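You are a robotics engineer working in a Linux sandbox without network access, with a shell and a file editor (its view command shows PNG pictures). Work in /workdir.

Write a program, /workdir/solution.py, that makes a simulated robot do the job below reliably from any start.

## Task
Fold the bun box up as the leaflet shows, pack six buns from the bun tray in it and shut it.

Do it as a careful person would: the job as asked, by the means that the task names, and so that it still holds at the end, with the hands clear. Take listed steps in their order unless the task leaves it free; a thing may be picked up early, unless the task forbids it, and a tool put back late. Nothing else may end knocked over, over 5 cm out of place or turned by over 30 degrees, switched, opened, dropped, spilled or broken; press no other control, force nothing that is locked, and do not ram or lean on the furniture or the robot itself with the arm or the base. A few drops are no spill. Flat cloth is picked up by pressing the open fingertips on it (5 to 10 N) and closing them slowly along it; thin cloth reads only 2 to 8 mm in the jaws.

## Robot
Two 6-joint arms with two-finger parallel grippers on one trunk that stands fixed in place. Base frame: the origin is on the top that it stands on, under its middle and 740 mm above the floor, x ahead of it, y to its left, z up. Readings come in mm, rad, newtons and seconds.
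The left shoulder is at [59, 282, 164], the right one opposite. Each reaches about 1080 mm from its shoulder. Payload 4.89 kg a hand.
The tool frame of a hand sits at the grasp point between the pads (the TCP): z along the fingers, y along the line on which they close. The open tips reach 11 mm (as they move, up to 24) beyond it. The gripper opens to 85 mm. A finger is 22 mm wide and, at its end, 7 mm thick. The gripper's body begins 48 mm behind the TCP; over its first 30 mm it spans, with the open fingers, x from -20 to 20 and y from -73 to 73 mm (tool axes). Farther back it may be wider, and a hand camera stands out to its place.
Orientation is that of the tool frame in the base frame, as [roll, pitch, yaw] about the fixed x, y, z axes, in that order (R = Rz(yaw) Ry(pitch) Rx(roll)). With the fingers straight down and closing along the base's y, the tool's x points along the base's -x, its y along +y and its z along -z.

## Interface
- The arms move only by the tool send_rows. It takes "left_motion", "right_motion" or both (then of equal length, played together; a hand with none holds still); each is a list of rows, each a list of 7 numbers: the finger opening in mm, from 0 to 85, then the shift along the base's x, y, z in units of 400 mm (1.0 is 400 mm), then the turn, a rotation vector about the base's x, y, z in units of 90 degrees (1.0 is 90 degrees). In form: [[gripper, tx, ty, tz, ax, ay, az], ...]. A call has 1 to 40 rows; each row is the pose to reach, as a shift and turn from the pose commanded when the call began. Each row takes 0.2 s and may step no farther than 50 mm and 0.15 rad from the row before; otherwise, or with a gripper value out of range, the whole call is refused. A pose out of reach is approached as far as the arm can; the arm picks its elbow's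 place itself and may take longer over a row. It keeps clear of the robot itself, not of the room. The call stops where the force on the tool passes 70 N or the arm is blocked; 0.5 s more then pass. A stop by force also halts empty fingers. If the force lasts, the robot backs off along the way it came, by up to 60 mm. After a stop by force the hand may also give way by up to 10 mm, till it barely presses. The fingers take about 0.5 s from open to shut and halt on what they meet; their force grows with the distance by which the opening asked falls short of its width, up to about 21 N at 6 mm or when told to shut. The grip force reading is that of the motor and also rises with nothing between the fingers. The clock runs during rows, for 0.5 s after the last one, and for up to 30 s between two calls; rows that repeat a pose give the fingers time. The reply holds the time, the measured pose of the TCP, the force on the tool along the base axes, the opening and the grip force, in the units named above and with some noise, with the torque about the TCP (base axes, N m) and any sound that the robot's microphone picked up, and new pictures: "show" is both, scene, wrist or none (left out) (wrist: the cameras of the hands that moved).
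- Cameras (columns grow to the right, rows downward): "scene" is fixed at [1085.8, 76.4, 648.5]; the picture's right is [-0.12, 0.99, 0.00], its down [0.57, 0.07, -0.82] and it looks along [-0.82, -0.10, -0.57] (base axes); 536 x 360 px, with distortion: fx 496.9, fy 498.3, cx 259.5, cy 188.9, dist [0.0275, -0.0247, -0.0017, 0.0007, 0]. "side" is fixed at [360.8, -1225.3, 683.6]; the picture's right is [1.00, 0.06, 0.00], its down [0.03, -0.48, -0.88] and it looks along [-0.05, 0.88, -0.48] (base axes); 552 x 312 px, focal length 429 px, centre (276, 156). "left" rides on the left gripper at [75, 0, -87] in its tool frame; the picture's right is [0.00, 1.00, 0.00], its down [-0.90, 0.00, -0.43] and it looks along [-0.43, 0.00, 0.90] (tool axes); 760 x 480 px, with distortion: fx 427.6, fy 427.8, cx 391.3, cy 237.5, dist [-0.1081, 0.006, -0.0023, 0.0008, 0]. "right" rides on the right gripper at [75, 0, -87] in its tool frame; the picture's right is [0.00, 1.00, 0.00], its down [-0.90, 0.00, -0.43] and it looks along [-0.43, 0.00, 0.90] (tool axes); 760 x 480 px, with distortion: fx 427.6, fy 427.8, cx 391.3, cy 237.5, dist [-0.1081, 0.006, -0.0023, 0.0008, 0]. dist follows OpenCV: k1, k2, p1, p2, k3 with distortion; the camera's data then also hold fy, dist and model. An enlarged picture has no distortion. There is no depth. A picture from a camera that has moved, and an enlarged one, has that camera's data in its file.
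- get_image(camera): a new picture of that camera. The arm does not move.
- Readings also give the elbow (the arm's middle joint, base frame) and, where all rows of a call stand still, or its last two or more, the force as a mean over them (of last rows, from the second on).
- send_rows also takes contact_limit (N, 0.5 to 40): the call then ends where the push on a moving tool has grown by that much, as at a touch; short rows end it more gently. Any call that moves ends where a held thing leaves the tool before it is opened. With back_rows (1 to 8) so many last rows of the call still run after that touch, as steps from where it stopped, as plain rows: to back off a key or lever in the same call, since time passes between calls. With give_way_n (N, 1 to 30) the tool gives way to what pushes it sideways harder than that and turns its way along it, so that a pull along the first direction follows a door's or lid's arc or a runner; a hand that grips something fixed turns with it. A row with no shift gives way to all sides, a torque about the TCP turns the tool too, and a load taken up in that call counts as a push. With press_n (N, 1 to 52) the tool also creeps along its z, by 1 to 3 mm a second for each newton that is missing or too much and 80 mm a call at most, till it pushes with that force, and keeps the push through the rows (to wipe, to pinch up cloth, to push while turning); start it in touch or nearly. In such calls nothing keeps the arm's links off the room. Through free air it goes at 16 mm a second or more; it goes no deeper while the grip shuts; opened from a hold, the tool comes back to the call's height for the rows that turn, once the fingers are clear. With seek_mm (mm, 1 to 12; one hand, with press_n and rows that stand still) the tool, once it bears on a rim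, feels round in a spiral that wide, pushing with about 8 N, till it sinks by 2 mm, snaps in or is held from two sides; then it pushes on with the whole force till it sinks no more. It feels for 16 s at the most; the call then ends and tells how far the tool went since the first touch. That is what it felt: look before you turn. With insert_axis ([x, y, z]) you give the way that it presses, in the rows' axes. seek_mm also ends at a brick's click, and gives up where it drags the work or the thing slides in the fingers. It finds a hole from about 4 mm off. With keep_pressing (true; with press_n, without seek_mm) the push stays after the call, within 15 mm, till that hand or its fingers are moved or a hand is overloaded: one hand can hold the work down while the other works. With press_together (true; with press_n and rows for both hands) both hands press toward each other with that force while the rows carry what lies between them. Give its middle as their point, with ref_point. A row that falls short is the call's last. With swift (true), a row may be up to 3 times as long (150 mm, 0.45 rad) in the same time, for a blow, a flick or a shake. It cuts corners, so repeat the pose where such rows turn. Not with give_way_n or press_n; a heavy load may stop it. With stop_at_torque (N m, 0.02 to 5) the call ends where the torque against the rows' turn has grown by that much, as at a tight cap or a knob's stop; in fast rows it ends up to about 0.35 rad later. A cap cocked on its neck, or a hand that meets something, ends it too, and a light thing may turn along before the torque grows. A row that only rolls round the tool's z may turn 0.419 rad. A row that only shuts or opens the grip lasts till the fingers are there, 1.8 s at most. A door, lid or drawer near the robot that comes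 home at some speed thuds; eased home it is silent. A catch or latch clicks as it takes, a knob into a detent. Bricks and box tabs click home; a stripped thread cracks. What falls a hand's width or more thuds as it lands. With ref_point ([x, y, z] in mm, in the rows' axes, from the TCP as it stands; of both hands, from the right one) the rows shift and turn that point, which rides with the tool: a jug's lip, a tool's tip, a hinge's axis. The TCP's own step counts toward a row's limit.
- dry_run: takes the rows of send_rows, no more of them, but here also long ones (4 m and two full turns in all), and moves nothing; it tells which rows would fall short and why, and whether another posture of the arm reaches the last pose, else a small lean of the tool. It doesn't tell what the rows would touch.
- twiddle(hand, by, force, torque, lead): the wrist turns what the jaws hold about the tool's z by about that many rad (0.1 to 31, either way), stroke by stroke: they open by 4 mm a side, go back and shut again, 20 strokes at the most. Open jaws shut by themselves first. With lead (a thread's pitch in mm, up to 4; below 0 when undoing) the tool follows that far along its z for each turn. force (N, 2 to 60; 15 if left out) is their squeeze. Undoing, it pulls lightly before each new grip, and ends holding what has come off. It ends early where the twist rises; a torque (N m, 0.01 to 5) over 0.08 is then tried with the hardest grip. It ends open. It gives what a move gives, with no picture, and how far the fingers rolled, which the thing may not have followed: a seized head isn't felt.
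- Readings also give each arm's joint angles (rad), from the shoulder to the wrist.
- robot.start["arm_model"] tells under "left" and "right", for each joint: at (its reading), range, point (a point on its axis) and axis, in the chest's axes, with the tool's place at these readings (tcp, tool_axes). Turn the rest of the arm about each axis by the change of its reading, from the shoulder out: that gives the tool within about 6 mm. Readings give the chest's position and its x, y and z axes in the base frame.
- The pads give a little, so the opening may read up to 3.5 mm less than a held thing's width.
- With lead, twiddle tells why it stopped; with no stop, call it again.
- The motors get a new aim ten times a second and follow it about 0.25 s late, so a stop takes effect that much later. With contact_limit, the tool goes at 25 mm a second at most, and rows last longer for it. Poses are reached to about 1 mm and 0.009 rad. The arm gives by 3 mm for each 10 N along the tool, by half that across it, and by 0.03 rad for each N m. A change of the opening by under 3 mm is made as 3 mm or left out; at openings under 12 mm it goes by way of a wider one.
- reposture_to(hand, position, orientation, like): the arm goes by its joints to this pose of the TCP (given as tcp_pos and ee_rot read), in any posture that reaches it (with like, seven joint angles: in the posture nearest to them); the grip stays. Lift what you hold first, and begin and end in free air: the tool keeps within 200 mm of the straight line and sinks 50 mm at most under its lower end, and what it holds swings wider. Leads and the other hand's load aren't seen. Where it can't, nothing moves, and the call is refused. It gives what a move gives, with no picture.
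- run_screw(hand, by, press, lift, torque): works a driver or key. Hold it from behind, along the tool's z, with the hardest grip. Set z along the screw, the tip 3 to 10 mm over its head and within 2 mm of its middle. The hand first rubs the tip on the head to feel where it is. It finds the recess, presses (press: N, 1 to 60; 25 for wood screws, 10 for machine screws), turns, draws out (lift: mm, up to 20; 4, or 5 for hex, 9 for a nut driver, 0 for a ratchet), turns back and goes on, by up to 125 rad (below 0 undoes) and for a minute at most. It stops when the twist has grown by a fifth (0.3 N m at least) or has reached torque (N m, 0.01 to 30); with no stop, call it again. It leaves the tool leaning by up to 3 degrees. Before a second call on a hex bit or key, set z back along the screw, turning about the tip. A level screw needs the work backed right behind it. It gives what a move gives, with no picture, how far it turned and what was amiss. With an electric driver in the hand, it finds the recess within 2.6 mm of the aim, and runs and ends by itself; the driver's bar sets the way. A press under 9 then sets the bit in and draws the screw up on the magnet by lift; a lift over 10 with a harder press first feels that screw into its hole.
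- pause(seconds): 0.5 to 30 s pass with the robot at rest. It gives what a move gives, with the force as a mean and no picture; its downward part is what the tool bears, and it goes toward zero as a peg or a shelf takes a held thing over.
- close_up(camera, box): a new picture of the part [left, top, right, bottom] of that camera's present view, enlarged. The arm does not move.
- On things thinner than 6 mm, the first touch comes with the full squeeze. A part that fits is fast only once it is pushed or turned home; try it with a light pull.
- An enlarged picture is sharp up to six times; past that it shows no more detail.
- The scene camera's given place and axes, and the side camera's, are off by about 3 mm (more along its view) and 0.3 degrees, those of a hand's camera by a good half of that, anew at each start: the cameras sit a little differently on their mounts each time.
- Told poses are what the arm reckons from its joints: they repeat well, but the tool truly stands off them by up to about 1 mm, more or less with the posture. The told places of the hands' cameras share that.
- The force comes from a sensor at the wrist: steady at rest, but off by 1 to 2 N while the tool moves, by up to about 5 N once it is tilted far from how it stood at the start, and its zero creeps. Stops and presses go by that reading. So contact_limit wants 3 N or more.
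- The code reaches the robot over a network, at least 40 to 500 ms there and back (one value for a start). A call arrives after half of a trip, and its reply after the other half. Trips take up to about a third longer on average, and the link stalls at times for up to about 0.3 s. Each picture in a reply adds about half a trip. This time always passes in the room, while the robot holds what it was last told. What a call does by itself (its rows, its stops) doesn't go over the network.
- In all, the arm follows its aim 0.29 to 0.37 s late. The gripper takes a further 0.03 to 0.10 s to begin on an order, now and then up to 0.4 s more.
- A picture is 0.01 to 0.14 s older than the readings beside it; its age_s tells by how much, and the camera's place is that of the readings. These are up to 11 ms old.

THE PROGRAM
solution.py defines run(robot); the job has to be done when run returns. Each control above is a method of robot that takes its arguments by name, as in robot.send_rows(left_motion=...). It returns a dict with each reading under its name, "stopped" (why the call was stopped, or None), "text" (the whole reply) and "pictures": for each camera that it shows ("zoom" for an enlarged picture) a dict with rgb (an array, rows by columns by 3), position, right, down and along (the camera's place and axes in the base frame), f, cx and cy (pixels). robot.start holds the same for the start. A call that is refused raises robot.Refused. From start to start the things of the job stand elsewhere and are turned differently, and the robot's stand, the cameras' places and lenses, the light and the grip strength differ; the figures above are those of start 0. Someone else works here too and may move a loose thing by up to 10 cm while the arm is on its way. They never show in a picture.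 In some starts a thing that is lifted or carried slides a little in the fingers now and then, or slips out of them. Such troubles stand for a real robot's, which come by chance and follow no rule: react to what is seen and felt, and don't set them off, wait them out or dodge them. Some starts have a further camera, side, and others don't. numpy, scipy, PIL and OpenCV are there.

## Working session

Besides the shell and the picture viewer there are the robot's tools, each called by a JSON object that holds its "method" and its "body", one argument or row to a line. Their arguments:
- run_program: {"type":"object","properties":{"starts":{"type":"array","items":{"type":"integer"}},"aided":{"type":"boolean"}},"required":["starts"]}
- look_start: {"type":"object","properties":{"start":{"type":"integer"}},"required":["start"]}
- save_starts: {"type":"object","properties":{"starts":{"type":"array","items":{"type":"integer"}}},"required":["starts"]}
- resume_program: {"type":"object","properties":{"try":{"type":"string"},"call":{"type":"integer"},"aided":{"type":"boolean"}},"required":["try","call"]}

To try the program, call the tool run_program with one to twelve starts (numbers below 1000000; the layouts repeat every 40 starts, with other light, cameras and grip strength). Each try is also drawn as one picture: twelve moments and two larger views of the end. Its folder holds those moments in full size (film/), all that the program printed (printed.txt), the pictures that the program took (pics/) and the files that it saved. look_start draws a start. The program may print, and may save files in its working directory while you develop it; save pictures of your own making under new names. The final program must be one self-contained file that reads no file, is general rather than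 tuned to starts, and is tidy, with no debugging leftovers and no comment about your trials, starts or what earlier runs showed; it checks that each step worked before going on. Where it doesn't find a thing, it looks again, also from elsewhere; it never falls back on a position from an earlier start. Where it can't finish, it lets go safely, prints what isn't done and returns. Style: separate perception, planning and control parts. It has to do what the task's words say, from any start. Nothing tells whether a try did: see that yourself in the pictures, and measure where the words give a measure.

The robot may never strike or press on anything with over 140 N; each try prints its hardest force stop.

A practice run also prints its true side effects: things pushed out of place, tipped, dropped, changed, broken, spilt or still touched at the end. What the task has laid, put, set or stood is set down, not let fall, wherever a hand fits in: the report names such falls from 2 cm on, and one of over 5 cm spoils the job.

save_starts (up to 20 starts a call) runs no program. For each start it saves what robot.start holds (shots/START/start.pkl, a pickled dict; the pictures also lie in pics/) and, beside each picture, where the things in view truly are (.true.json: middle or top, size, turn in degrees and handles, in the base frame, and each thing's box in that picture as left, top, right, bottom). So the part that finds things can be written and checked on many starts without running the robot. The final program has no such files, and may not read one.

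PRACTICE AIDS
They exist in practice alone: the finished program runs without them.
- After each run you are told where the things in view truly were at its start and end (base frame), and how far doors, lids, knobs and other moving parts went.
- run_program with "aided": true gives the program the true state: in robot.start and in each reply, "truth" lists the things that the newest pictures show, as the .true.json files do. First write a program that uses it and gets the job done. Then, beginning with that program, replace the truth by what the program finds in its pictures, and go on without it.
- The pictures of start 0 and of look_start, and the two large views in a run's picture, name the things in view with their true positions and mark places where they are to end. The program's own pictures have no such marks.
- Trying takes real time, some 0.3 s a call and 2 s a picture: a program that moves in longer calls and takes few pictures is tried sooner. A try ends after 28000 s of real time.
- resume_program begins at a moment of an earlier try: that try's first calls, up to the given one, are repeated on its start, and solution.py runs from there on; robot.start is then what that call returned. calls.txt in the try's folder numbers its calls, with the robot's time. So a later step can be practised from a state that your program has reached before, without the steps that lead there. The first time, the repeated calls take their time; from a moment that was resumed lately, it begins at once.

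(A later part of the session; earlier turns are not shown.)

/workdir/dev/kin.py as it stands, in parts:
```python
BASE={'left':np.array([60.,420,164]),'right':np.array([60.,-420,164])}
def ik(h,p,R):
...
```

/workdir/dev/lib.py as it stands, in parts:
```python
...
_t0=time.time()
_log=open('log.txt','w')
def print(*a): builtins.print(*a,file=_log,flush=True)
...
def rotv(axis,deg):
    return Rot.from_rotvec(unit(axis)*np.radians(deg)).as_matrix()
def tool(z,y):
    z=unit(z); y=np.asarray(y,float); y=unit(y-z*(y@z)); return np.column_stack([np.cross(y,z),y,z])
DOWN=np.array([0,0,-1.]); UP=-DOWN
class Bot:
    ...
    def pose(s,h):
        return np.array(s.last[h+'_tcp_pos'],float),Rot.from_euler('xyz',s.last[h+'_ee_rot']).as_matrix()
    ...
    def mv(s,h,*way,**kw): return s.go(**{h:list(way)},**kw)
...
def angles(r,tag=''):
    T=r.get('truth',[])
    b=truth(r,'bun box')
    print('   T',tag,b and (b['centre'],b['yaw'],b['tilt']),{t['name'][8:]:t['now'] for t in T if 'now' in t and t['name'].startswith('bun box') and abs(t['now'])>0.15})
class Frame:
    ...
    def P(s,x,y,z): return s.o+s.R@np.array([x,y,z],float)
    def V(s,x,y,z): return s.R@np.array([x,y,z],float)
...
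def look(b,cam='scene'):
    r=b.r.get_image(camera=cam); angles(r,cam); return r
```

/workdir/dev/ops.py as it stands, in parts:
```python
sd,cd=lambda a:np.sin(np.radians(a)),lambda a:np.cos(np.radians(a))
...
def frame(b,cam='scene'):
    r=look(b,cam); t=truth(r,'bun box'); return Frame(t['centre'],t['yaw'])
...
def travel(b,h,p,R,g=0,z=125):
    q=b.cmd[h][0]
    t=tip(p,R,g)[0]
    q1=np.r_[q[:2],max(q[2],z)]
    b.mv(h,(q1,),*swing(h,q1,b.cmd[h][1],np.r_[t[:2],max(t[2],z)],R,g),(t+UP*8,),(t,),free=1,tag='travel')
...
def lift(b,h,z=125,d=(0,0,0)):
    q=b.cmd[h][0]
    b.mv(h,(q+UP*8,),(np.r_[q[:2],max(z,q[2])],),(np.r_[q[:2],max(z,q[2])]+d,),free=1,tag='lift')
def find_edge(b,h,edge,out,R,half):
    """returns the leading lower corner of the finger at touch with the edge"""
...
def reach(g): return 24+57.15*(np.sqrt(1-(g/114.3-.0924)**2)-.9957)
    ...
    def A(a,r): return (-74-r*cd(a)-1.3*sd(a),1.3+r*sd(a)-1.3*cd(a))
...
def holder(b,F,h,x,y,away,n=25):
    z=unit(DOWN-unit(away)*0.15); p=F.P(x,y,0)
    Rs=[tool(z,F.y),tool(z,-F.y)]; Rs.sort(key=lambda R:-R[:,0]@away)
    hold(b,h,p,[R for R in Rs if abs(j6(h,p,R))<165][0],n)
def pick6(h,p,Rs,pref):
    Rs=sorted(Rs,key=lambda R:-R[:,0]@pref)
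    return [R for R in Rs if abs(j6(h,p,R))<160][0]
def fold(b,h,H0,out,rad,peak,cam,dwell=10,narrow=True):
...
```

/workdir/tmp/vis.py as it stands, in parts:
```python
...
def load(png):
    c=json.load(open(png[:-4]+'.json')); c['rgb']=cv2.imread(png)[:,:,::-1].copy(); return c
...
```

{"method": "run_program", "body": {
  "starts": [6],
  "aided": true
}}

```text
start 6: the program ran to its end; ended at 30 s after 393 calls; force stops 0; side effects: none; picture: runs/025_start6/film.png
truly, at the start (base frame, mm): bun box middle [335.0, -95.0, 2.0], turned 91.0 degrees; bun middle [320.0, 281.0, 18.0], turned -164.0 degrees; bun box inside top [334.0, -95.0, 3.0], turned 91.0 degrees; bun middle [261.0, 168.0, 18.0], turned 129.0 degrees; bun middle [148.0, 226.0, 18.0], turned -72.0 degrees; bun middle [234.0, 254.0, 18.0], turned 62.0 degrees; bun middle [347.0, 195.0, 18.0], turned -97.0 degrees; bun middle [176.0, 140.0, 18.0], turned -5.0 degrees; bun box right front ear middle [433.0, 32.0, 2.0], turned to -0.0 degrees (shut 90.0, open 0.0); bun box wall top middle [464.0, -92.0, 2.0], turned to -0.0 degrees (shut 90.0, open 0.0); bun box inner wall middle [492.0, -92.0, 2.0], turned to -0.0 degrees (shut 90.0, open 0.0); bun box front wall middle [435.0, -93.0, 2.0], turned to -0.0 degrees (shut 90.0, open 0.0); bun box right side middle [333.0, 29.0, 2.0], turned to 0.0 degrees (shut 90.0, open 0.0); bun box left front ear middle [438.0, -217.0, 2.0], turned to -0.0 degrees (shut 90.0, open 0.0); bun box right back ear middle [233.0, 27.0, 2.0], turned to 0.0 degrees (shut 90.0, open 0.0); bun box back wall middle [236.0, -97.0, 2.0], turned to -0.0 degrees (shut 90.0, open 0.0)
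truly, at the end (base frame, mm): bun box middle [335.0, -95.0, 2.0], turned 91.0 degrees; bun middle [320.0, 281.0, 18.0], turned -164.0 degrees; bun box inside top [334.0, -95.0, 3.0], turned 91.0 degrees; bun middle [261.0, 168.0, 18.0], turned 129.0 degrees; bun middle [148.0, 226.0, 18.0], turned -72.0 degrees; bun middle [234.0, 254.0, 18.0], turned 62.0 degrees; bun middle [347.0, 195.0, 18.0], turned -97.0 degrees; bun middle [176.0, 140.0, 18.0], turned -5.0 degrees
truly, parts that move: bun box right front ear turns from 90 (shut) to 0 (open) degrees: -0 at the start, -0 to -0 on the way, -0 at the end; bun box wall top turns from 90 (shut) to 0 (open) degrees: -0 at the start, -0 to -0 on the way, -0 at the end; bun box inner wall turns from 90 (shut) to 0 (open) degrees: -0 at the start, -0 to -0 on the way, -0 at the end; bun box front wall turns from 90 (shut) to 0 (open) degrees: -0 at the start, -0 to -0 on the way, -0 at the end; bun box right side turns from 90 (shut) to 0 (open) degrees: 0 at the start, 0 to 0 on the way, 0 at the end; bun box left front ear turns from 90 (shut) to 0 (open) degrees: -0 at the start, -0 to -0 on the way, -0 at the end; bun box right back ear turns from 90 (shut) to 0 (open) degrees: 0 at the start, 0 to 0 on the way, 0 at the end; bun box back wall turns from 90 (shut) to 0 (open) degrees: -0 at the start, -0 to -0 on the way, -0 at the end
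```

```bash
cd /workdir && cat $(./last)/log.txt | cut -c1-600 | head -40; ls $(./last)
```

```text
[4|2]  l p[450.1 599.8 250. ] err [ 0.1 -0.2  0. ] 0.0deg F[0.1, -0.1, 0.2] O[-0.7, 0.3, -0.5] gap 85.1/0.0  
[4|2]  r p[ 449.6 -600.5  249.9] err [-0.4 -0.5 -0.1] 0.1deg F[-0.7, 0.3, -0.5] O[0.1, -0.1, 0.2] gap 85.1/0.1  
left 24 0 ['291(he other arm)', '292(he other arm)', '273(he other arm)', '202(he other arm)', '40', '45', '61', '106', '99', '-', '-']
left 24 90 ['297(he other arm)', '322(he other arm)', '315(he other arm)', '278(he other arm)', '41', '47', '80', '84', '98', '21', '-']
left 24 -90 ['291(he other arm)', '290(he other arm)', '270(he other arm)', '203(he other arm)', '40', '47', '80', '73', '53', '21', '-75(he shoulder))']
left 150 0 ['287(he other arm)', '304(he other arm)', '295(he other arm)', '260(he other arm)', '2', '9', '4', '67', '59', '-', '-']
left 150 90 ['273(he other arm)', '306(he other arm)', '307(he other arm)', '280(he other arm)', '2', '5', '32', '64', '68', '-', '-']
left 150 -90 ['273(he other arm)', '283(he other arm)', '269(he other arm)', '230(he other arm)', '2', '5', '32', '44', '10', '-75(he shoulder))', '-75(he shoulder))']
right 24 0 ['292(he other arm)', '292(he other arm)', '273(he other arm)', '203(he other arm)', '40', '45', '61', '106', '99', '-', '-']
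right 24 90 ['297(he other arm)', '321(he other arm)', '316(he other arm)', '279(he other arm)', '40', '47', '80', '83', '98', '21', '-']
right 24 -90 ['292(he other arm)', '290(he other arm)', '270(he other arm)', '203(he other arm)', '41', '48', '80', '73', '53', '21', '-75(he shoulder))']
right 150 0 ['287(he other arm)', '305(he other arm)', '296(he other arm)', '261(he other arm)', '2', '9', '4', '67', '60', '-', '-']
right 150 90 ['273(he other arm)', '306(he other arm)', '307(he other arm)', '280(he other arm)', '2', '5', '32', '64', '68', '-', '-']
right 150 -90 ['273(he other arm)', '283(he other arm)', '270(he other arm)', '231(he other arm)', '2', '5', '32', '44', '11', '-75(he shoulder))', '-75(he shoulder))']
every row is in reach
left hand would fall short: row 2, 3, 4, 5, 6, 7, 8, 9, 10, 11, 12, 13, 14, 15, 16, 17, 18, 19, 20, 21, 22, 23, 24, 25, 26, 27, 28, 29, 30, 31, 32, 33, 34, 35, 36, 37, 38, 39, 40 (row 2: the arm would meet the robot's body; short by 35.0 mm and 0.087 rad; another posture of the arm reaches the last pose)
right hand would fall short: row 2, 3, 4, 5, 6, 7, 8, 9, 10, 11, 12, 13, 14, 15, 16, 17, 18, 19, 20, 21, 22, 23, 24, 25, 26, 27, 28, 29, 30, 31, 32, 33, 34, 35, 36, 37, 38, 39, 40 (row 2: joint 
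every row is in reach
every row is in reach
body.pkl
calls.txt
film
film.png
log.txt
pair.pkl
pics
printed.txt
solution.py
```

```bash
cd /workdir && cat > tmp/fitcol.py <<'E'
exec(open('dev/lib.py').read().replace("open('log.txt','w')","__import__('sys').stdout")); exec(open('dev/kin.py').read())
import pickle,re,collections
names='base shoulder upper elbow fore w1 w2 w3 grip finger cam'.split()
def caps(h,p,R):
    q=ik(h,p,R); m=np.array([1,1 if h=='left' else -1,1.]); psi=-q[0]
    e=np.array([np.cos(psi),np.sin(psi),0])*m; n=np.array([-np.sin(psi),np.cos(psi),0])*m
    B=BASE[h]; E=B+425*(e*np.sin(q[1])+UP*np.cos(q[1])); W1=E+392.2*(e*np.sin(q[1]+q[2])+UP*np.cos(q[1]+q[2]))
    z=R[:,2]; W=p-242*z
    return np.array([[B-UP*150,B],[B,B-138*n],[B-138*n,E-138*n],[E-138*n,E-7*n],[E-7*n,W1-7*n],[W1-7*n,W1-133*n],[W1-133*n,W],[W,W+100*z],[W+100*z,p-70*z],[p-50*z,p+10*z],[p-87*z+R[:,0]*75]*2])
def dist(A,B):
    t=np.linspace(0,1,25)[None,:,None]
    a=A[:,:1]+(A[:,1:]-A[:,:1])*t; b=B[:,:1]+(B[:,1:]-B[:,:1])*t
    return np.linalg.norm(a[:,None,:,None]-b[None,:,None],axis=-1).min((2,3))
D=pickle.load(open('runs/025_start6/pair.pkl','rb'))
rad=np.array([62,60,55,58,42,42,42,42,42,22,30.])
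ok=[];bad=[];why=collections.Counter()
for ways,t in D:
    ms=re.findall(r'\(row (\d+): (.*?); short by ([\d.]+)',t)
    k=min([int(m[0]) for m in ms],default=41)
    w=[m[1] for m in ms if int(m[0])==k]; why[(k<=2,tuple(set(w)))]+=1
    f=lambda i:dist(caps('left',*ways['left'][i]),caps('right',*ways['right'][i]))
    if k>2: ok.append(f(k-2))
    if 2<k<41 and 'other arm' in w[0]: bad.append(f(k-1))
print(why)
ok=np.array(ok);bad=np.array(bad)
for X,n in((ok,'ok'),(bad,'bad')):
    G=X-rad[:,None]-rad[None]; g=G.reshape(len(G),-1); r=collections.defaultdict(list)
    for row in g:
        i=row.argmin(); r['-'.join(sorted([names[i//11],names[i%11]]))].append(round(row.min()))
    print(n); [print('  ',k,len(v),np.percentile(v,[0,25,50,75,100])) for k,v in r.items()]
E
python tmp/fitcol.py
```

```text
Counter({(False, ()): 191, (True, ("the arm would meet the robot's body",)): 30, (True, ('joint 6 at its end (1 is at the shoulder)',)): 29, (False, ('joint 6 at its end (1 is at the shoulder)',)): 6, (True, ("the arm would meet the robot's body", 'joint 6 at its end (1 is at the shoulder)')): 2, (True, ('the arm would meet the other arm',)): 1, (False, ('the arm would meet the other arm',)): 1})
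ok
   grip-w3 13 [-33. -26. -12.  -6.  -3.]
   cam-w3 13 [-63. -44. -29.  -6.  11.]
   grip-grip 64 [-34.   -25.   -15.    -8.25 160.  ]
   cam-cam 5 [-43. -33. -26. -21. -18.]
   finger-grip 17 [-14.  -3.   1.   8.  11.]
   cam-finger 5 [-33. -33. -32. -24. -20.]
   cam-grip 32 [-60.  -49.  -35.  -28.5   0. ]
   w2-w3 22 [-60.   -54.75 -41.   -33.25  -6.  ]
   w1-w2 3 [-44.  -37.5 -31.    7.5  46. ]
   grip-w2 6 [-64.   -54.25 -43.   -34.   -28.  ]
   w1-w3 1 [-19. -19. -19. -19. -19.]
   w2-w2 14 [-64.  -48.  -43.5 -36.5 -32. ]
   finger-finger 2 [ 0. 20. 40. 60. 80.]
   w3-w3 1 [-37. -37. -37. -37. -37.]
bad
   w1-w2 1 [42. 42. 42. 42. 42.]
```

```bash
cd /workdir
cat > dev/e11.py <<'E'
def run(robot):
    b=Bot(robot); h='right'
    b.mv('left',([450,500,250],),free=1)
    def test(g,n,d,dy,step=12,at=(0,0),tilt=0):
        F=frame(b)
        R=pick6(h,F.P(*at,0),[tool(DOWN,F.x),tool(DOWN,-F.x)],F.y)
        if tilt: R=R@rotv([0,1,0],tilt)
        travel(b,h,F.P(*at,7-24+reach(g)+abs(tilt)*.2),R,g,z=40)
        b.mv(h,*[(None,)]*4,press_n=n,tag='press')
        p,R=b.cmd[h]; F2=Frame(F.o+np.r_[d,0],F.yaw+dy); T=F2.R@F.R.T
        b.mv(h,(F2.o+T@(p-F.o),T@R),step=step,turn=.07,press_n=n,tag='drag')
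        print('   torque',b.last[h+'_ft_torque'])
        lift(b,h,z=40); G=frame(b); print('=====',g,n,d,dy,step,at,tilt,'->',G.o-F.o,G.yaw-F.yaw)
    test(0,10,[60,0],0)
    test(0,4,[-60,0],0)
    test(80,10,[60,0],0)
    test(80,4,[-60,0],0,step=30)
    test(80,25,[60,0],0)
    test(80,10,[0,0],15)
    test(80,10,[-60,0],-15)
    test(0,10,[60,0],0,tilt=15)
    test(0,10,[-140,0],0)
    test(0,10,[0,60],0)
E
./mk dev/lib.py dev/kin.py dev/ops.py dev/e11.py
```

```text
(no output)
```

{"method": "run_program", "body": {
  "starts": [6],
  "aided": true
}}

```text
start 6: the program ran to its end; ended at 66 s after 61 calls; force stops 2, the hardest at 70 N; side effects: none; picture: runs/026_start6/film.png
truly, at the start (base frame, mm): bun box middle [335.0, -95.0, 2.0], turned 91.0 degrees; bun middle [320.0, 281.0, 18.0], turned -164.0 degrees; bun box inside top [334.0, -95.0, 3.0], turned 91.0 degrees; bun middle [261.0, 168.0, 18.0], turned 129.0 degrees; bun middle [148.0, 226.0, 18.0], turned -72.0 degrees; bun middle [234.0, 254.0, 18.0], turned 62.0 degrees; bun middle [347.0, 195.0, 18.0], turned -97.0 degrees; bun middle [176.0, 140.0, 18.0], turned -5.0 degrees; bun box right front ear middle [433.0, 32.0, 2.0], turned to -0.0 degrees (shut 90.0, open 0.0); bun box wall top middle [464.0, -92.0, 2.0], turned to -0.0 degrees (shut 90.0, open 0.0); bun box inner wall middle [492.0, -92.0, 2.0], turned to -0.0 degrees (shut 90.0, open 0.0); bun box front wall middle [435.0, -93.0, 2.0], turned to -0.0 degrees (shut 90.0, open 0.0); bun box right side middle [333.0, 29.0, 2.0], turned to 0.0 degrees (shut 90.0, open 0.0); bun box left front ear middle [438.0, -217.0, 2.0], turned to -0.0 degrees (shut 90.0, open 0.0); bun box right back ear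 middle [233.0, 27.0, 2.0], turned to 0.0 degrees (shut 90.0, open 0.0); bun box back wall middle [236.0, -97.0, 2.0], turned to -0.0 degrees (shut 90.0, open 0.0)
truly, at the end (base frame, mm): bun box middle [262.0, -74.0, 2.0], turned 85.0 degrees; bun middle [320.0, 282.0, 18.0], turned -165.0 degrees; bun box inside top [260.0, -74.0, 3.0], turned 85.0 degrees; bun middle [261.0, 170.0, 18.0], turned 128.0 degrees; bun middle [148.0, 229.0, 18.0], turned -73.0 degrees; bun middle [234.0, 256.0, 18.0], turned 61.0 degrees; bun middle [347.0, 196.0, 18.0], turned -98.0 degrees; bun middle [175.0, 143.0, 18.0], turned -6.0 degrees; bun box back wall middle [162.0, -65.0, 2.0], turned to 0.0 degrees (shut 90.0, open 0.0); bun box right side middle [273.0, 50.0, 2.0], turned to 0.5 degrees (shut 90.0, open 0.0); bun box front wall middle [361.0, -84.0, 2.0], turned to 0.1 degrees (shut 90.0, open 0.0); bun box wall top middle [390.0, -86.0, 2.0], turned to 0.0 degrees (shut 90.0, open 0.0); bun box right back ear middle [174.0, 59.0, 2.0], turned to 0.3 degrees (shut 90.0, open 0.0); bun box right front ear middle [373.0, 40.0, 2.0], turned to 0.2 degrees (shut 90.0, open 0.0); bun box left side middle [250.0, -199.0, 2.0], turned to 0.5 degrees (shut 90.0, open 0.0); bun box inner wall middle [418.0, -89.0, 2.0], turned to 0.0 degrees (shut 90.0, open 0.0)
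truly, parts that move: bun box right front ear turns from 90 (shut) to 0 (open) degrees: -0 at the start, -0 to 0.2 on the way, 0.2 at the end; bun box wall top turns from 90 (shut) to 0 (open) degrees: -0 at the start, -0 to -0 on the way, 0 at the end; bun box inner wall turns from 90 (shut) to 0 (open) degrees: -0 at the start, -0 to -0 on the way, 0 at the end; bun box front wall turns from 90 (shut) to 0 (open) degrees: -0 at the start, -0 to 0.1 on the way, 0.1 at the end; bun box right side turns from 90 (shut) to 0 (open) degrees: 0 at the start, 0 to 0.5 on the way, 0.5 at the end; bun box left front ear turns from 90 (shut) to 0 (open) degrees: -0 at the start, -0 to 0.2 on the way, 0.2 at the end; bun box right back ear turns from 90 (shut) to 0 (open) degrees: 0 at the start, 0 to 0.4 on the way, 0.3 at the end; bun box back wall turns from 90 (shut) to 0 (open) degrees: -0 at the start, -0 to -0 on the way, 0 at the end
```

```bash
cd /workdir && cat $(./last)/log.txt | grep -e drag -e ==== -e torque| cut -c1-200
```

```text
[6|6] drag r p[339.2 -94.7  27.1] err [-55.5   0.6   0.2] 0.0deg F[-0.9, 0.3, 0.0] O[0.0, -0.3, -0.3] gap 0.0/23.6 stopped in row 3 (right hand): the force on the tool passed its limit at 70 N (the re
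   torque [-0.04, -0.12, 0.0]
===== 0 10 [60, 0] 0 12 (0, 0) 0 -> [3. 0. 0.] 0.0
[13|12] drag r p[278.5 -94.6  27.2] err [ 0.2 -0.5  0.1] 0.2deg F[0.9, 0.9, 3.9] O[0.2, -0.1, 0.0] gap 0.0/23.6  
   torque [-0.14, -0.05, 0.0]
===== 0 4 [-60, 0] 0 12 (0, 0) 0 -> [-25.   1.   0.] 0.0
[20|19] drag r p[372.9 -93.7  14.1] err [-0.8 -0.4 -1.4] 0.2deg F[-3.7, -0.1, 6.1] O[0.1, -0.3, 0.0] gap 82.1/2.7  
   torque [-0.01, -0.07, 0.0]
===== 80 10 [60, 0] 0 12 (0, 0) 0 -> [40.  0.  0.] 0.0
[25|23] drag r p[294.4 -93.3  16.1] err [1.4 1.  0.6] 0.2deg F[2.4, -0.3, 5.0] O[0.1, -0.1, 0.0] gap 80.4/1.0  
   torque [0.0, 0.0, -0.01]
===== 80 4 [-60, 0] 0 30 (0, 0) 0 -> [-38.   0.   0.] -1.0
[32|30] drag r p[374.1 -94.    5.9] err [-0.7 -0.5 -8.4] 0.3deg F[-4.6, 0.2, 10.2] O[0.3, 0.1, 0.0] gap 84.7/5.3  
   torque [-0.06, -0.01, 0.02]
===== 80 25 [60, 0] 0 12 (0, 0) 0 -> [48.  1.  0.] 0.0
[38|35] drag r p[364.  -92.5  15.7] err [ 1.3  0.3 -0.3] 0.6deg F[-0.6, 0.3, 9.0] O[0.2, -0.1, 0.1] gap 80.4/3.7  
   torque [0.0, -0.03, -0.24]
===== 80 10 [0, 0] 15 12 (0, 0) 0 -> [0. 0. 0.] 0.0
[44|41] drag r p[305.6 -92.5  15. ] err [ 1.7 -0.1 -0.6] 0.4deg F[3.5, 0.4, 8.3] O[0.3, -0.1, 0.2] gap 81.1/2.7  
   torque [0.04, -0.05, 0.01]
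===== 80 10 [-60, 0] -15 12 (0, 0) 0 -> [-46.   2.   0.] -5.0
[51|48] drag r p[379.1 -90.3  28.5] err [-3.5  0.9 -0.3] 0.6deg F[-10.3, -2.5, 23.7] O[0.3, 0.0, -0.1] gap 0.0/23.8  
   torque [0.04, 0.02, -0.03]
===== 0 10 [60, 0] 0 12 (0, 0) 15 -> [40.  2.  0.] 0.0
[58|57] drag r p[219.3 -88.5  27.1] err [2.3 1.  0.2] 0.5deg F[4.5, 0.0, 8.6] O[0.2, 0.1, -0.1] gap 0.0/24.0  
   torque [0.01, 0.01, 0.0]
===== 0 10 [-140, 0] 0 12 (0, 0) 0 -> [-98.   2.   0.] -1.0
[65|63] drag r p[258.9 -49.5  27.2] err [ -0.2 -22.5   0.4] 0.4deg F[-1.0, -0.8, 2.8] O[0.2, 0.3, -0.1] gap 0.0/24.0 stopped in row 5 (right hand): the force on the tool passed its limit at 70 N (the 
   torque [-0.06, 0.02, 0.0]
===== 0 10 [0, 60] 0 12 (0, 0) 0 -> [ 3. 13.  0.] 1.0
```

```bash
cd /workdir
tail -1 runs/023_start6/calls.txt
cat >> dev/ops.py <<'E'
def carry(b,F,h,F2,at=(0,-70.5),axis='y'):
    a=F.y if axis=='y' else F.x
    R=pick6(h,F.P(*at,0),[tool(DOWN,a),tool(DOWN,-a)],-F.x)
    travel(b,h,F.P(*at,28),R,36)
    b.mv(h,(None,None,0),(None,),tag='grip')
    p,R=b.cmd[h]; T=F2.R@F.R.T
    b.mv(h,(F2.o+T@(p-F.o),T@R),step=15,turn=.07,tag='carry')
    b.mv(h,(None,None,36));lift(b,h)
def back(b,F,h,x):
    R=pick6(h,F.P(x,263,0),[tool(DOWN,F.y),tool(DOWN,-F.y)],F.x*np.sign(x))
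    R=pick6(h,F.P(x,263,0),[tool(DOWN,F.x),tool(DOWN,-F.x)],F.y) if 0 else R
    c,o=find_edge(b,h,F.P(x,264.5,0),F.y,R,7)
    H=F.P(x,74,1.3); rad=(c-H)@F.y; print('rad',rad)
    def pt(a,r): return H+r*(F.y*cd(a)+UP*sd(a))+1.3*(F.y*sd(a)-UP*cd(a))-o
    b.mv(h,(pt(0,rad-1.5),),(None,),*[(pt(a,rad-1.5-a/60),) for a in np.r_[1,2,np.linspace(4,45,12)]],(None,),step=15,tag='b45',show='scene');angles(b.last)
    b.mv(h,*[(pt(a,rad-1.5-a/60),) for a in np.linspace(49,100,13)],(None,),step=15,tag='b100',show='scene');angles(b.last)
    b.r.pause(seconds=10)
    b.mv(h,*[(pt(a,rad-3),) for a in np.linspace(96,45,12)],(pt(45,rad+15),),step=20,tag='rel',show='scene');angles(b.last)
E
cat > dev/e12.py <<'E'
def run(robot):
    b=Bot(robot)
    F=frame(b)
    lift(b,'right',d=F.V(-100,-100,0))
    carry(b,F,'left',Frame([405,-58],86)); F=frame(b)
    holder(b,F,'left',50,170,F.V(1,-1,0))
    F=frame(b)
    fold(b,'right',F.P(-55,263,0),F.y,43.5,160,-F.x,narrow=False); F=frame(b)
    fold(b,'right',F.P(-95,205,0),-F.x,44,155,-F.x); F=frame(b)
    lift(b,'left')
    holder(b,F,'left',40,-15,F.V(1,-1,0)); F=frame(b)
    back(b,F,'right',-50)
    lift(b,'right',z=230); lift(b,'left',z=150); look(b)
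E
./mk dev/lib.py dev/kin.py dev/ops.py dev/e12.py
```

```text
118 353.1 s get_image
```

{"method": "resume_program", "body": {
  "try": "023_start6",
  "call": 118,
  "aided": true
}}

```text
start 6: the program ran to its end; ended at 465 s after 43 calls; force stops 0; side effects: none; picture: runs/027_start6/film.png
truly, at the start (base frame, mm): bun box middle [335.0, -95.0, 2.0], turned 91.0 degrees; bun middle [320.0, 281.0, 18.0], turned -164.0 degrees; bun box inside top [334.0, -95.0, 3.0], turned 91.0 degrees; bun middle [261.0, 168.0, 18.0], turned 129.0 degrees; bun middle [148.0, 226.0, 18.0], turned -72.0 degrees; bun middle [234.0, 254.0, 18.0], turned 62.0 degrees; bun middle [347.0, 195.0, 18.0], turned -97.0 degrees; bun middle [176.0, 140.0, 18.0], turned -5.0 degrees; bun box right front ear middle [433.0, 32.0, 2.0], turned to -0.0 degrees (shut 90.0, open 0.0); bun box wall top middle [464.0, -92.0, 2.0], turned to -0.0 degrees (shut 90.0, open 0.0); bun box inner wall middle [492.0, -92.0, 2.0], turned to -0.0 degrees (shut 90.0, open 0.0); bun box front wall middle [435.0, -93.0, 2.0], turned to -0.0 degrees (shut 90.0, open 0.0); bun box right side middle [333.0, 29.0, 2.0], turned to 0.0 degrees (shut 90.0, open 0.0); bun box left front ear middle [438.0, -217.0, 2.0], turned to -0.0 degrees (shut 90.0, open 0.0); bun box right back ear middle [233.0, 27.0, 2.0], turned to 0.0 degrees (shut 90.0, open 0.0); bun box back wall middle [236.0, -97.0, 2.0], turned to -0.0 degrees (shut 90.0, open 0.0)
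truly, at the end (base frame, mm): bun box middle [405.0, -59.0, 2.0], turned 86.0 degrees; bun middle [320.0, 281.0, 18.0], turned -164.0 degrees; bun box inside top [403.0, -59.0, 3.0], turned 86.0 degrees; bun middle [261.0, 168.0, 18.0], turned 129.0 degrees; bun middle [148.0, 226.0, 18.0], turned -72.0 degrees; bun middle [234.0, 254.0, 18.0], turned 62.0 degrees; bun middle [347.0, 195.0, 18.0], turned -97.0 degrees; bun middle [176.0, 140.0, 18.0], turned -5.0 degrees; bun box wall top middle [476.0, -64.0, 53.0], turned to 84.2 degrees (shut 90.0, open 0.0); bun box right side middle [412.0, 39.0, 27.0], turned to 90.2 degrees (shut 90.0, open 0.0); bun box inner wall middle [472.0, -64.0, 28.0], turned to 94.9 degrees (shut 90.0, open 0.0); bun box front wall middle [479.0, -64.0, 27.0], turned to 89.5 degrees (shut 90.0, open 0.0); bun box right back ear middle [338.0, 16.0, 27.0], turned to 86.4 degrees (shut 90.0, open 0.0); bun box left side middle [399.0, -158.0, 27.0], turned to 90.6 degrees (shut 90.0, open 0.0); bun box left back ear middle [327.0, -124.0, 27.0], turned to 84.8 degrees (shut 90.0, open 0.0); bun box back wall middle [306.0, -53.0, 2.0], turned to 0.0 degrees (shut 90.0, open 0.0)
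truly, parts that move: bun box right front ear turns from 90 (shut) to 0 (open) degrees: -0 at the start, -0 to -0 on the way, -0 at the end; bun box wall top turns from 90 (shut) to 0 (open) degrees: -0 at the start, -0 to 84.7 on the way, 84.2 at the end; bun box inner wall turns from 90 (shut) to 0 (open) degrees: -0 at the start, -0 to 101.9 on the way, 94.9 at the end; bun box front wall turns from 90 (shut) to 0 (open) degrees: -0 at the start, -0 to 89.8 on the way, 89.5 at the end; bun box right side turns from 90 (shut) to 0 (open) degrees: 0 at the start, 0 to 90.3 on the way, 90.2 at the end; bun box left front ear turns from 90 (shut) to 0 (open) degrees: -0 at the start, -0 to -0 on the way, -0 at the end; bun box right back ear turns from 90 (shut) to 0 (open) degrees: 0 at the start, 0 to 86.8 on the way, 86.4 at the end; bun box back wall turns from 90 (shut) to 0 (open) degrees: -0 at the start, -0.1 to 0.2 on the way, 0 at the end
```

```bash
cd /workdir && cat $(./last)/log.txt | grep -v  -e ' lift ' | cut -c1-250
```

```text
   T scene ([374.0, -83.0, 2.0], 98.0, 0) {'left lid wing': 0.3, 'right lid wing': 92.6, 'left back ear': 84.9, 'right back ear': 86.5, 'left side': 90.7}
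[362|129] travel l p[444.2 -72.9  52.2] err [0.4 0.3 0.2] 0.3deg F[-0.7, 0.4, 0.5] O[0.0, 0.2, -0.4] gap 35.9/0.0  
[364|130] grip l p[443.9 -72.9  52.6] err [-0.3  0.   0.4] 0.5deg F[-0.5, 0.1, 0.6] O[0.0, 0.2, -0.2] gap 9.7/33.4  
[365|132] carry l p[475.2 -62.7  52.5] err [-0.6  0.   0.3] 0.4deg F[-0.5, -0.3, 0.9] O[-0.3, 0.2, 0.0] gap 9.7/34.2  
[366|133]  l p[475.2 -62.7  52.5] err [-0.6  0.   0.3] 0.4deg F[-0.3, 0.1, 0.6] O[-0.3, 0.3, -0.3] gap 36.5/0.1  
   T scene ([405.0, -59.0, 2.0], 86.0, 0) {'wall top': 84.2, 'inner wall': 94.9, 'front wall': 89.5, 'right side': 90.2, 'left side': 90.7, 'left back ear': 84.8, 'left lid wing': 0.3, 'right back ear': 86.5}
[375|140] travel l p[241.3   5.1  29. ] err [-0.3  0.  -0.7] 0.3deg F[-0.3, 0.0, 0.9] O[-0.2, 0.0, -0.2] gap 0.0/23.9  
[376|142] hold l p[241.3   5.1  27.1] err [ 0.   0.  -1.9] 0.4deg F[-2.4, 5.8, 23.1] O[-0.3, 0.2, -0.3] gap 0.0/23.9  
   T scene ([405.0, -59.0, 2.0], 86.0, 0) {'right lid wing': 92.5, 'right back ear': 86.5, 'left back ear': 84.8, 'left side': 90.7, 'left lid wing': 0.3, 'right side': 90.2}
[379|146] travel r p[ 81.2 -91.1  28.3] err [-0.2  0.4  0.3] 0.5deg F[0.1, -0.1, -0.2] O[-3.1, 5.7, 26.1] gap 0.0/27.2  
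[380|147] table r p[ 81.6 -91.7  24.2] err [ 0.2 -0.2  2.7] 0.2deg F[0.0, 0.1, -0.5] O[-2.6, 5.7, 26.4] gap 0.0/27.4 stopped in row 3 (right hand): the force on the tool changed by as much as was asked; the  
[382|149] edge r p[ 90.5 -92.4  24.3] err [-7.1  0.4  0.1] 0.1deg F[-0.6, 0.3, -0.8] O[-2.1, 5.3, 25.9] gap 0.0/27.7 stopped in row 7 (right hand): the force on the tool changed by as much as was asked; the  
   edge found -2.0959724163390363 0.1999999999999993
[389|157] arc r p[170.3 -97.6  40.2] err [-0.6  0.4 -0.2] 0.1deg F[-0.1, -0.3, -0.7] O[-1.6, 4.4, 25.5] gap 0.0/26.9  
   T  ([406.0, -58.0, 2.0], 86.0, 0) {'right lid wing': 92.5, 'left lid wing': 0.3, 'lid flap': 0.4, 'right back ear': 86.5, 'left back ear': 84.8, 'right side': 90.2, 'left side': 90.7}
[402|169]  r p[141.5 -95.8  78. ] err [-0.4  0.2 -0.4] 0.0deg F[-0.4, 0.0, -0.5] O[-1.6, 4.2, 25.6] gap 0.0/27.6  
   T scene ([406.0, -58.0, 2.0], 86.0, 0) {'right lid wing': 92.5, 'right back ear': 86.5, 'lid flap': 0.4, 'left lid wing': 0.3, 'left back ear': 84.8, 'right side': 90.2, 'left side': 90.7}
[405|173] travel r p[ 190.8 -200.5   28. ] err [ 0.3 -0.2  0. ] 0.3deg F[-0.2, 0.5, -0.1] O[-1.7, 3.4, 25.6] gap 0.0/26.9  
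[406|175] table r p[ 190.3 -199.9   24.2] err [-0.2  0.4  2.7] 0.0deg F[0.1, 0.2, -1.0] O[-1.5, 3.8, 25.5] gap 0.0/27.7 stopped in row 3 (right hand): the force on the tool changed by as much as was asked; the  
[408|177] edge r p[ 191.2 -192.9   24.4] err [-0.2 -9.   0.2] 0.0deg F[-0.3, -0.8, -0.6] O[-1.4, 3.6, 25.4] gap 0.0/23.7 stopped in row 6 (right hand): the force on the tool changed by as much as was asked; the  
   edge found -0.4449190597115919 0.1999999999999993
[414|186] arc r p[ 197.2 -112.3   45.1] err [0.4 0.6 1.3] 0.3deg F[0.1, 0.7, 2.4] O[-1.7, 4.1, 26.1] gap 0.0/25.5  
   T  ([406.0, -59.0, 2.0], 86.0, 0) {'left lid wing': 155.0, 'right lid wing': 92.5, 'right back ear': 86.5, 'lid flap': 0.4, 'left back ear': 84.8, 'right side': 90.2, 'left side': 90.7}
[427|198]  r p[ 195.  -140.8   78.6] err [ 0.2  0.1 -0.3] 0.1deg F[-0.3, -0.1, -0.5] O[-1.0, 3.8, 25.6] gap 0.0/27.2  
   T scene ([406.0, -59.0, 2.0], 86.0, 0) {'right lid wing': 92.4, 'right back ear': 86.5, 'left lid wing': 93.0, 'lid flap': 0.4, 'left back ear': 84.8, 'right side': 90.2, 'left side': 90.7}
[433|203] travel l p[426.9 -18.   29.8] err [ 0.5 -0.2  0.1] 0.1deg F[-0.8, 0.3, 1.0] O[0.3, 0.0, -0.7] gap 0.0/23.7  
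[434|205] hold l p[426.7 -18.3  26.9] err [-0.2 -0.3 -2.9] 0.3deg F[-1.1, 6.4, 23.9] O[0.2, 0.1, -0.4] gap 0.0/24.2  
   T scene ([405.0, -59.0, 2.0], 86.0, 0) {'right side': 90.2, 'inner wall': 94.9, 'front wall': 89.5, 'wall top': 84.2, 'right back ear': 86.5, 'left lid wing': 93.0, 'left side': 90.7}
[436|208] travel r p[123.5 -89.8  28.2] err [-0.2 -0.3  0.2] 0.3deg F[-0.3, 0.2, -0.7] O[-1.7, 6.3, 24.1] gap 0.0/27.6  
[437|209] table r p[124.4 -89.5  27.2] err [ 0.7 -0.   5.7] 0.1deg F[-0.5, 0.3, -0.1] O[-1.6, 6.4, 24.1] gap 0.0/24.2 stopped in row 3 (right hand): the force on the tool changed by as much as was asked; the  
[440|212] edge r p[139.8 -90.5  27.4] err [-0.6  0.1  0.2] 0.0deg F[-0.3, 0.3, -0.4] O[-1.4, 6.2, 23.9] gap 0.0/27.8  
   edge found -9.143342794034591 3.1999999999999993
rad 181.35665720596543
[444|217] b45 r p[193.5 -94.5 151. ] err [ 0.  -0.2 -0. ] 0.0deg F[-0.4, 0.1, -1.1] O[-1.4, 5.6, 24.1] gap 0.0/28.3  
   T  ([405.0, -59.0, 2.0], 86.0, 0) {'right side': 90.2, 'inner wall': 94.9, 'front wall': 89.5, 'wall top': 84.2, 'right back ear': 86.5, 'left lid wing': 93.0, 'left side': 90.7}
[447|221] b100 r p[ 350.  -105.6  200.9] err [-0.3 -0.3 -0.1] 0.1deg F[0.3, 0.0, -0.7] O[-1.4, 5.1, 23.9] gap 0.0/27.4  
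   T  ([405.0, -59.0, 2.0], 86.0, 0) {'right side': 90.2, 'inner wall': 94.9, 'front wall': 89.5, 'wall top': 84.2, 'right back ear': 86.4, 'left side': 90.7, 'left back ear': 84.8, 'right lid wing': 92.4}
[461|235] rel r p[180.6 -93.9 163.2] err [-0.7 -0.4 -0. ] 0.3deg F[-0.2, 0.3, -0.9] O[-1.1, 4.0, 23.7] gap 0.0/27.2  
   T  ([405.0, -59.0, 2.0], 86.0, 0) {'right side': 90.2, 'inner wall': 94.9, 'front wall': 89.5, 'wall top': 84.2, 'right back ear': 86.4, 'left side': 90.6, 'left back ear': 84.8}
   T scene ([405.0, -59.0, 2.0], 86.0, 0) {'wall top': 84.2, 'right side': 90.2, 'inner wall': 94.9, 'front wall': 89.5, 'right back ear': 86.4, 'left side': 90.6, 'left back ear': 84.8}
```

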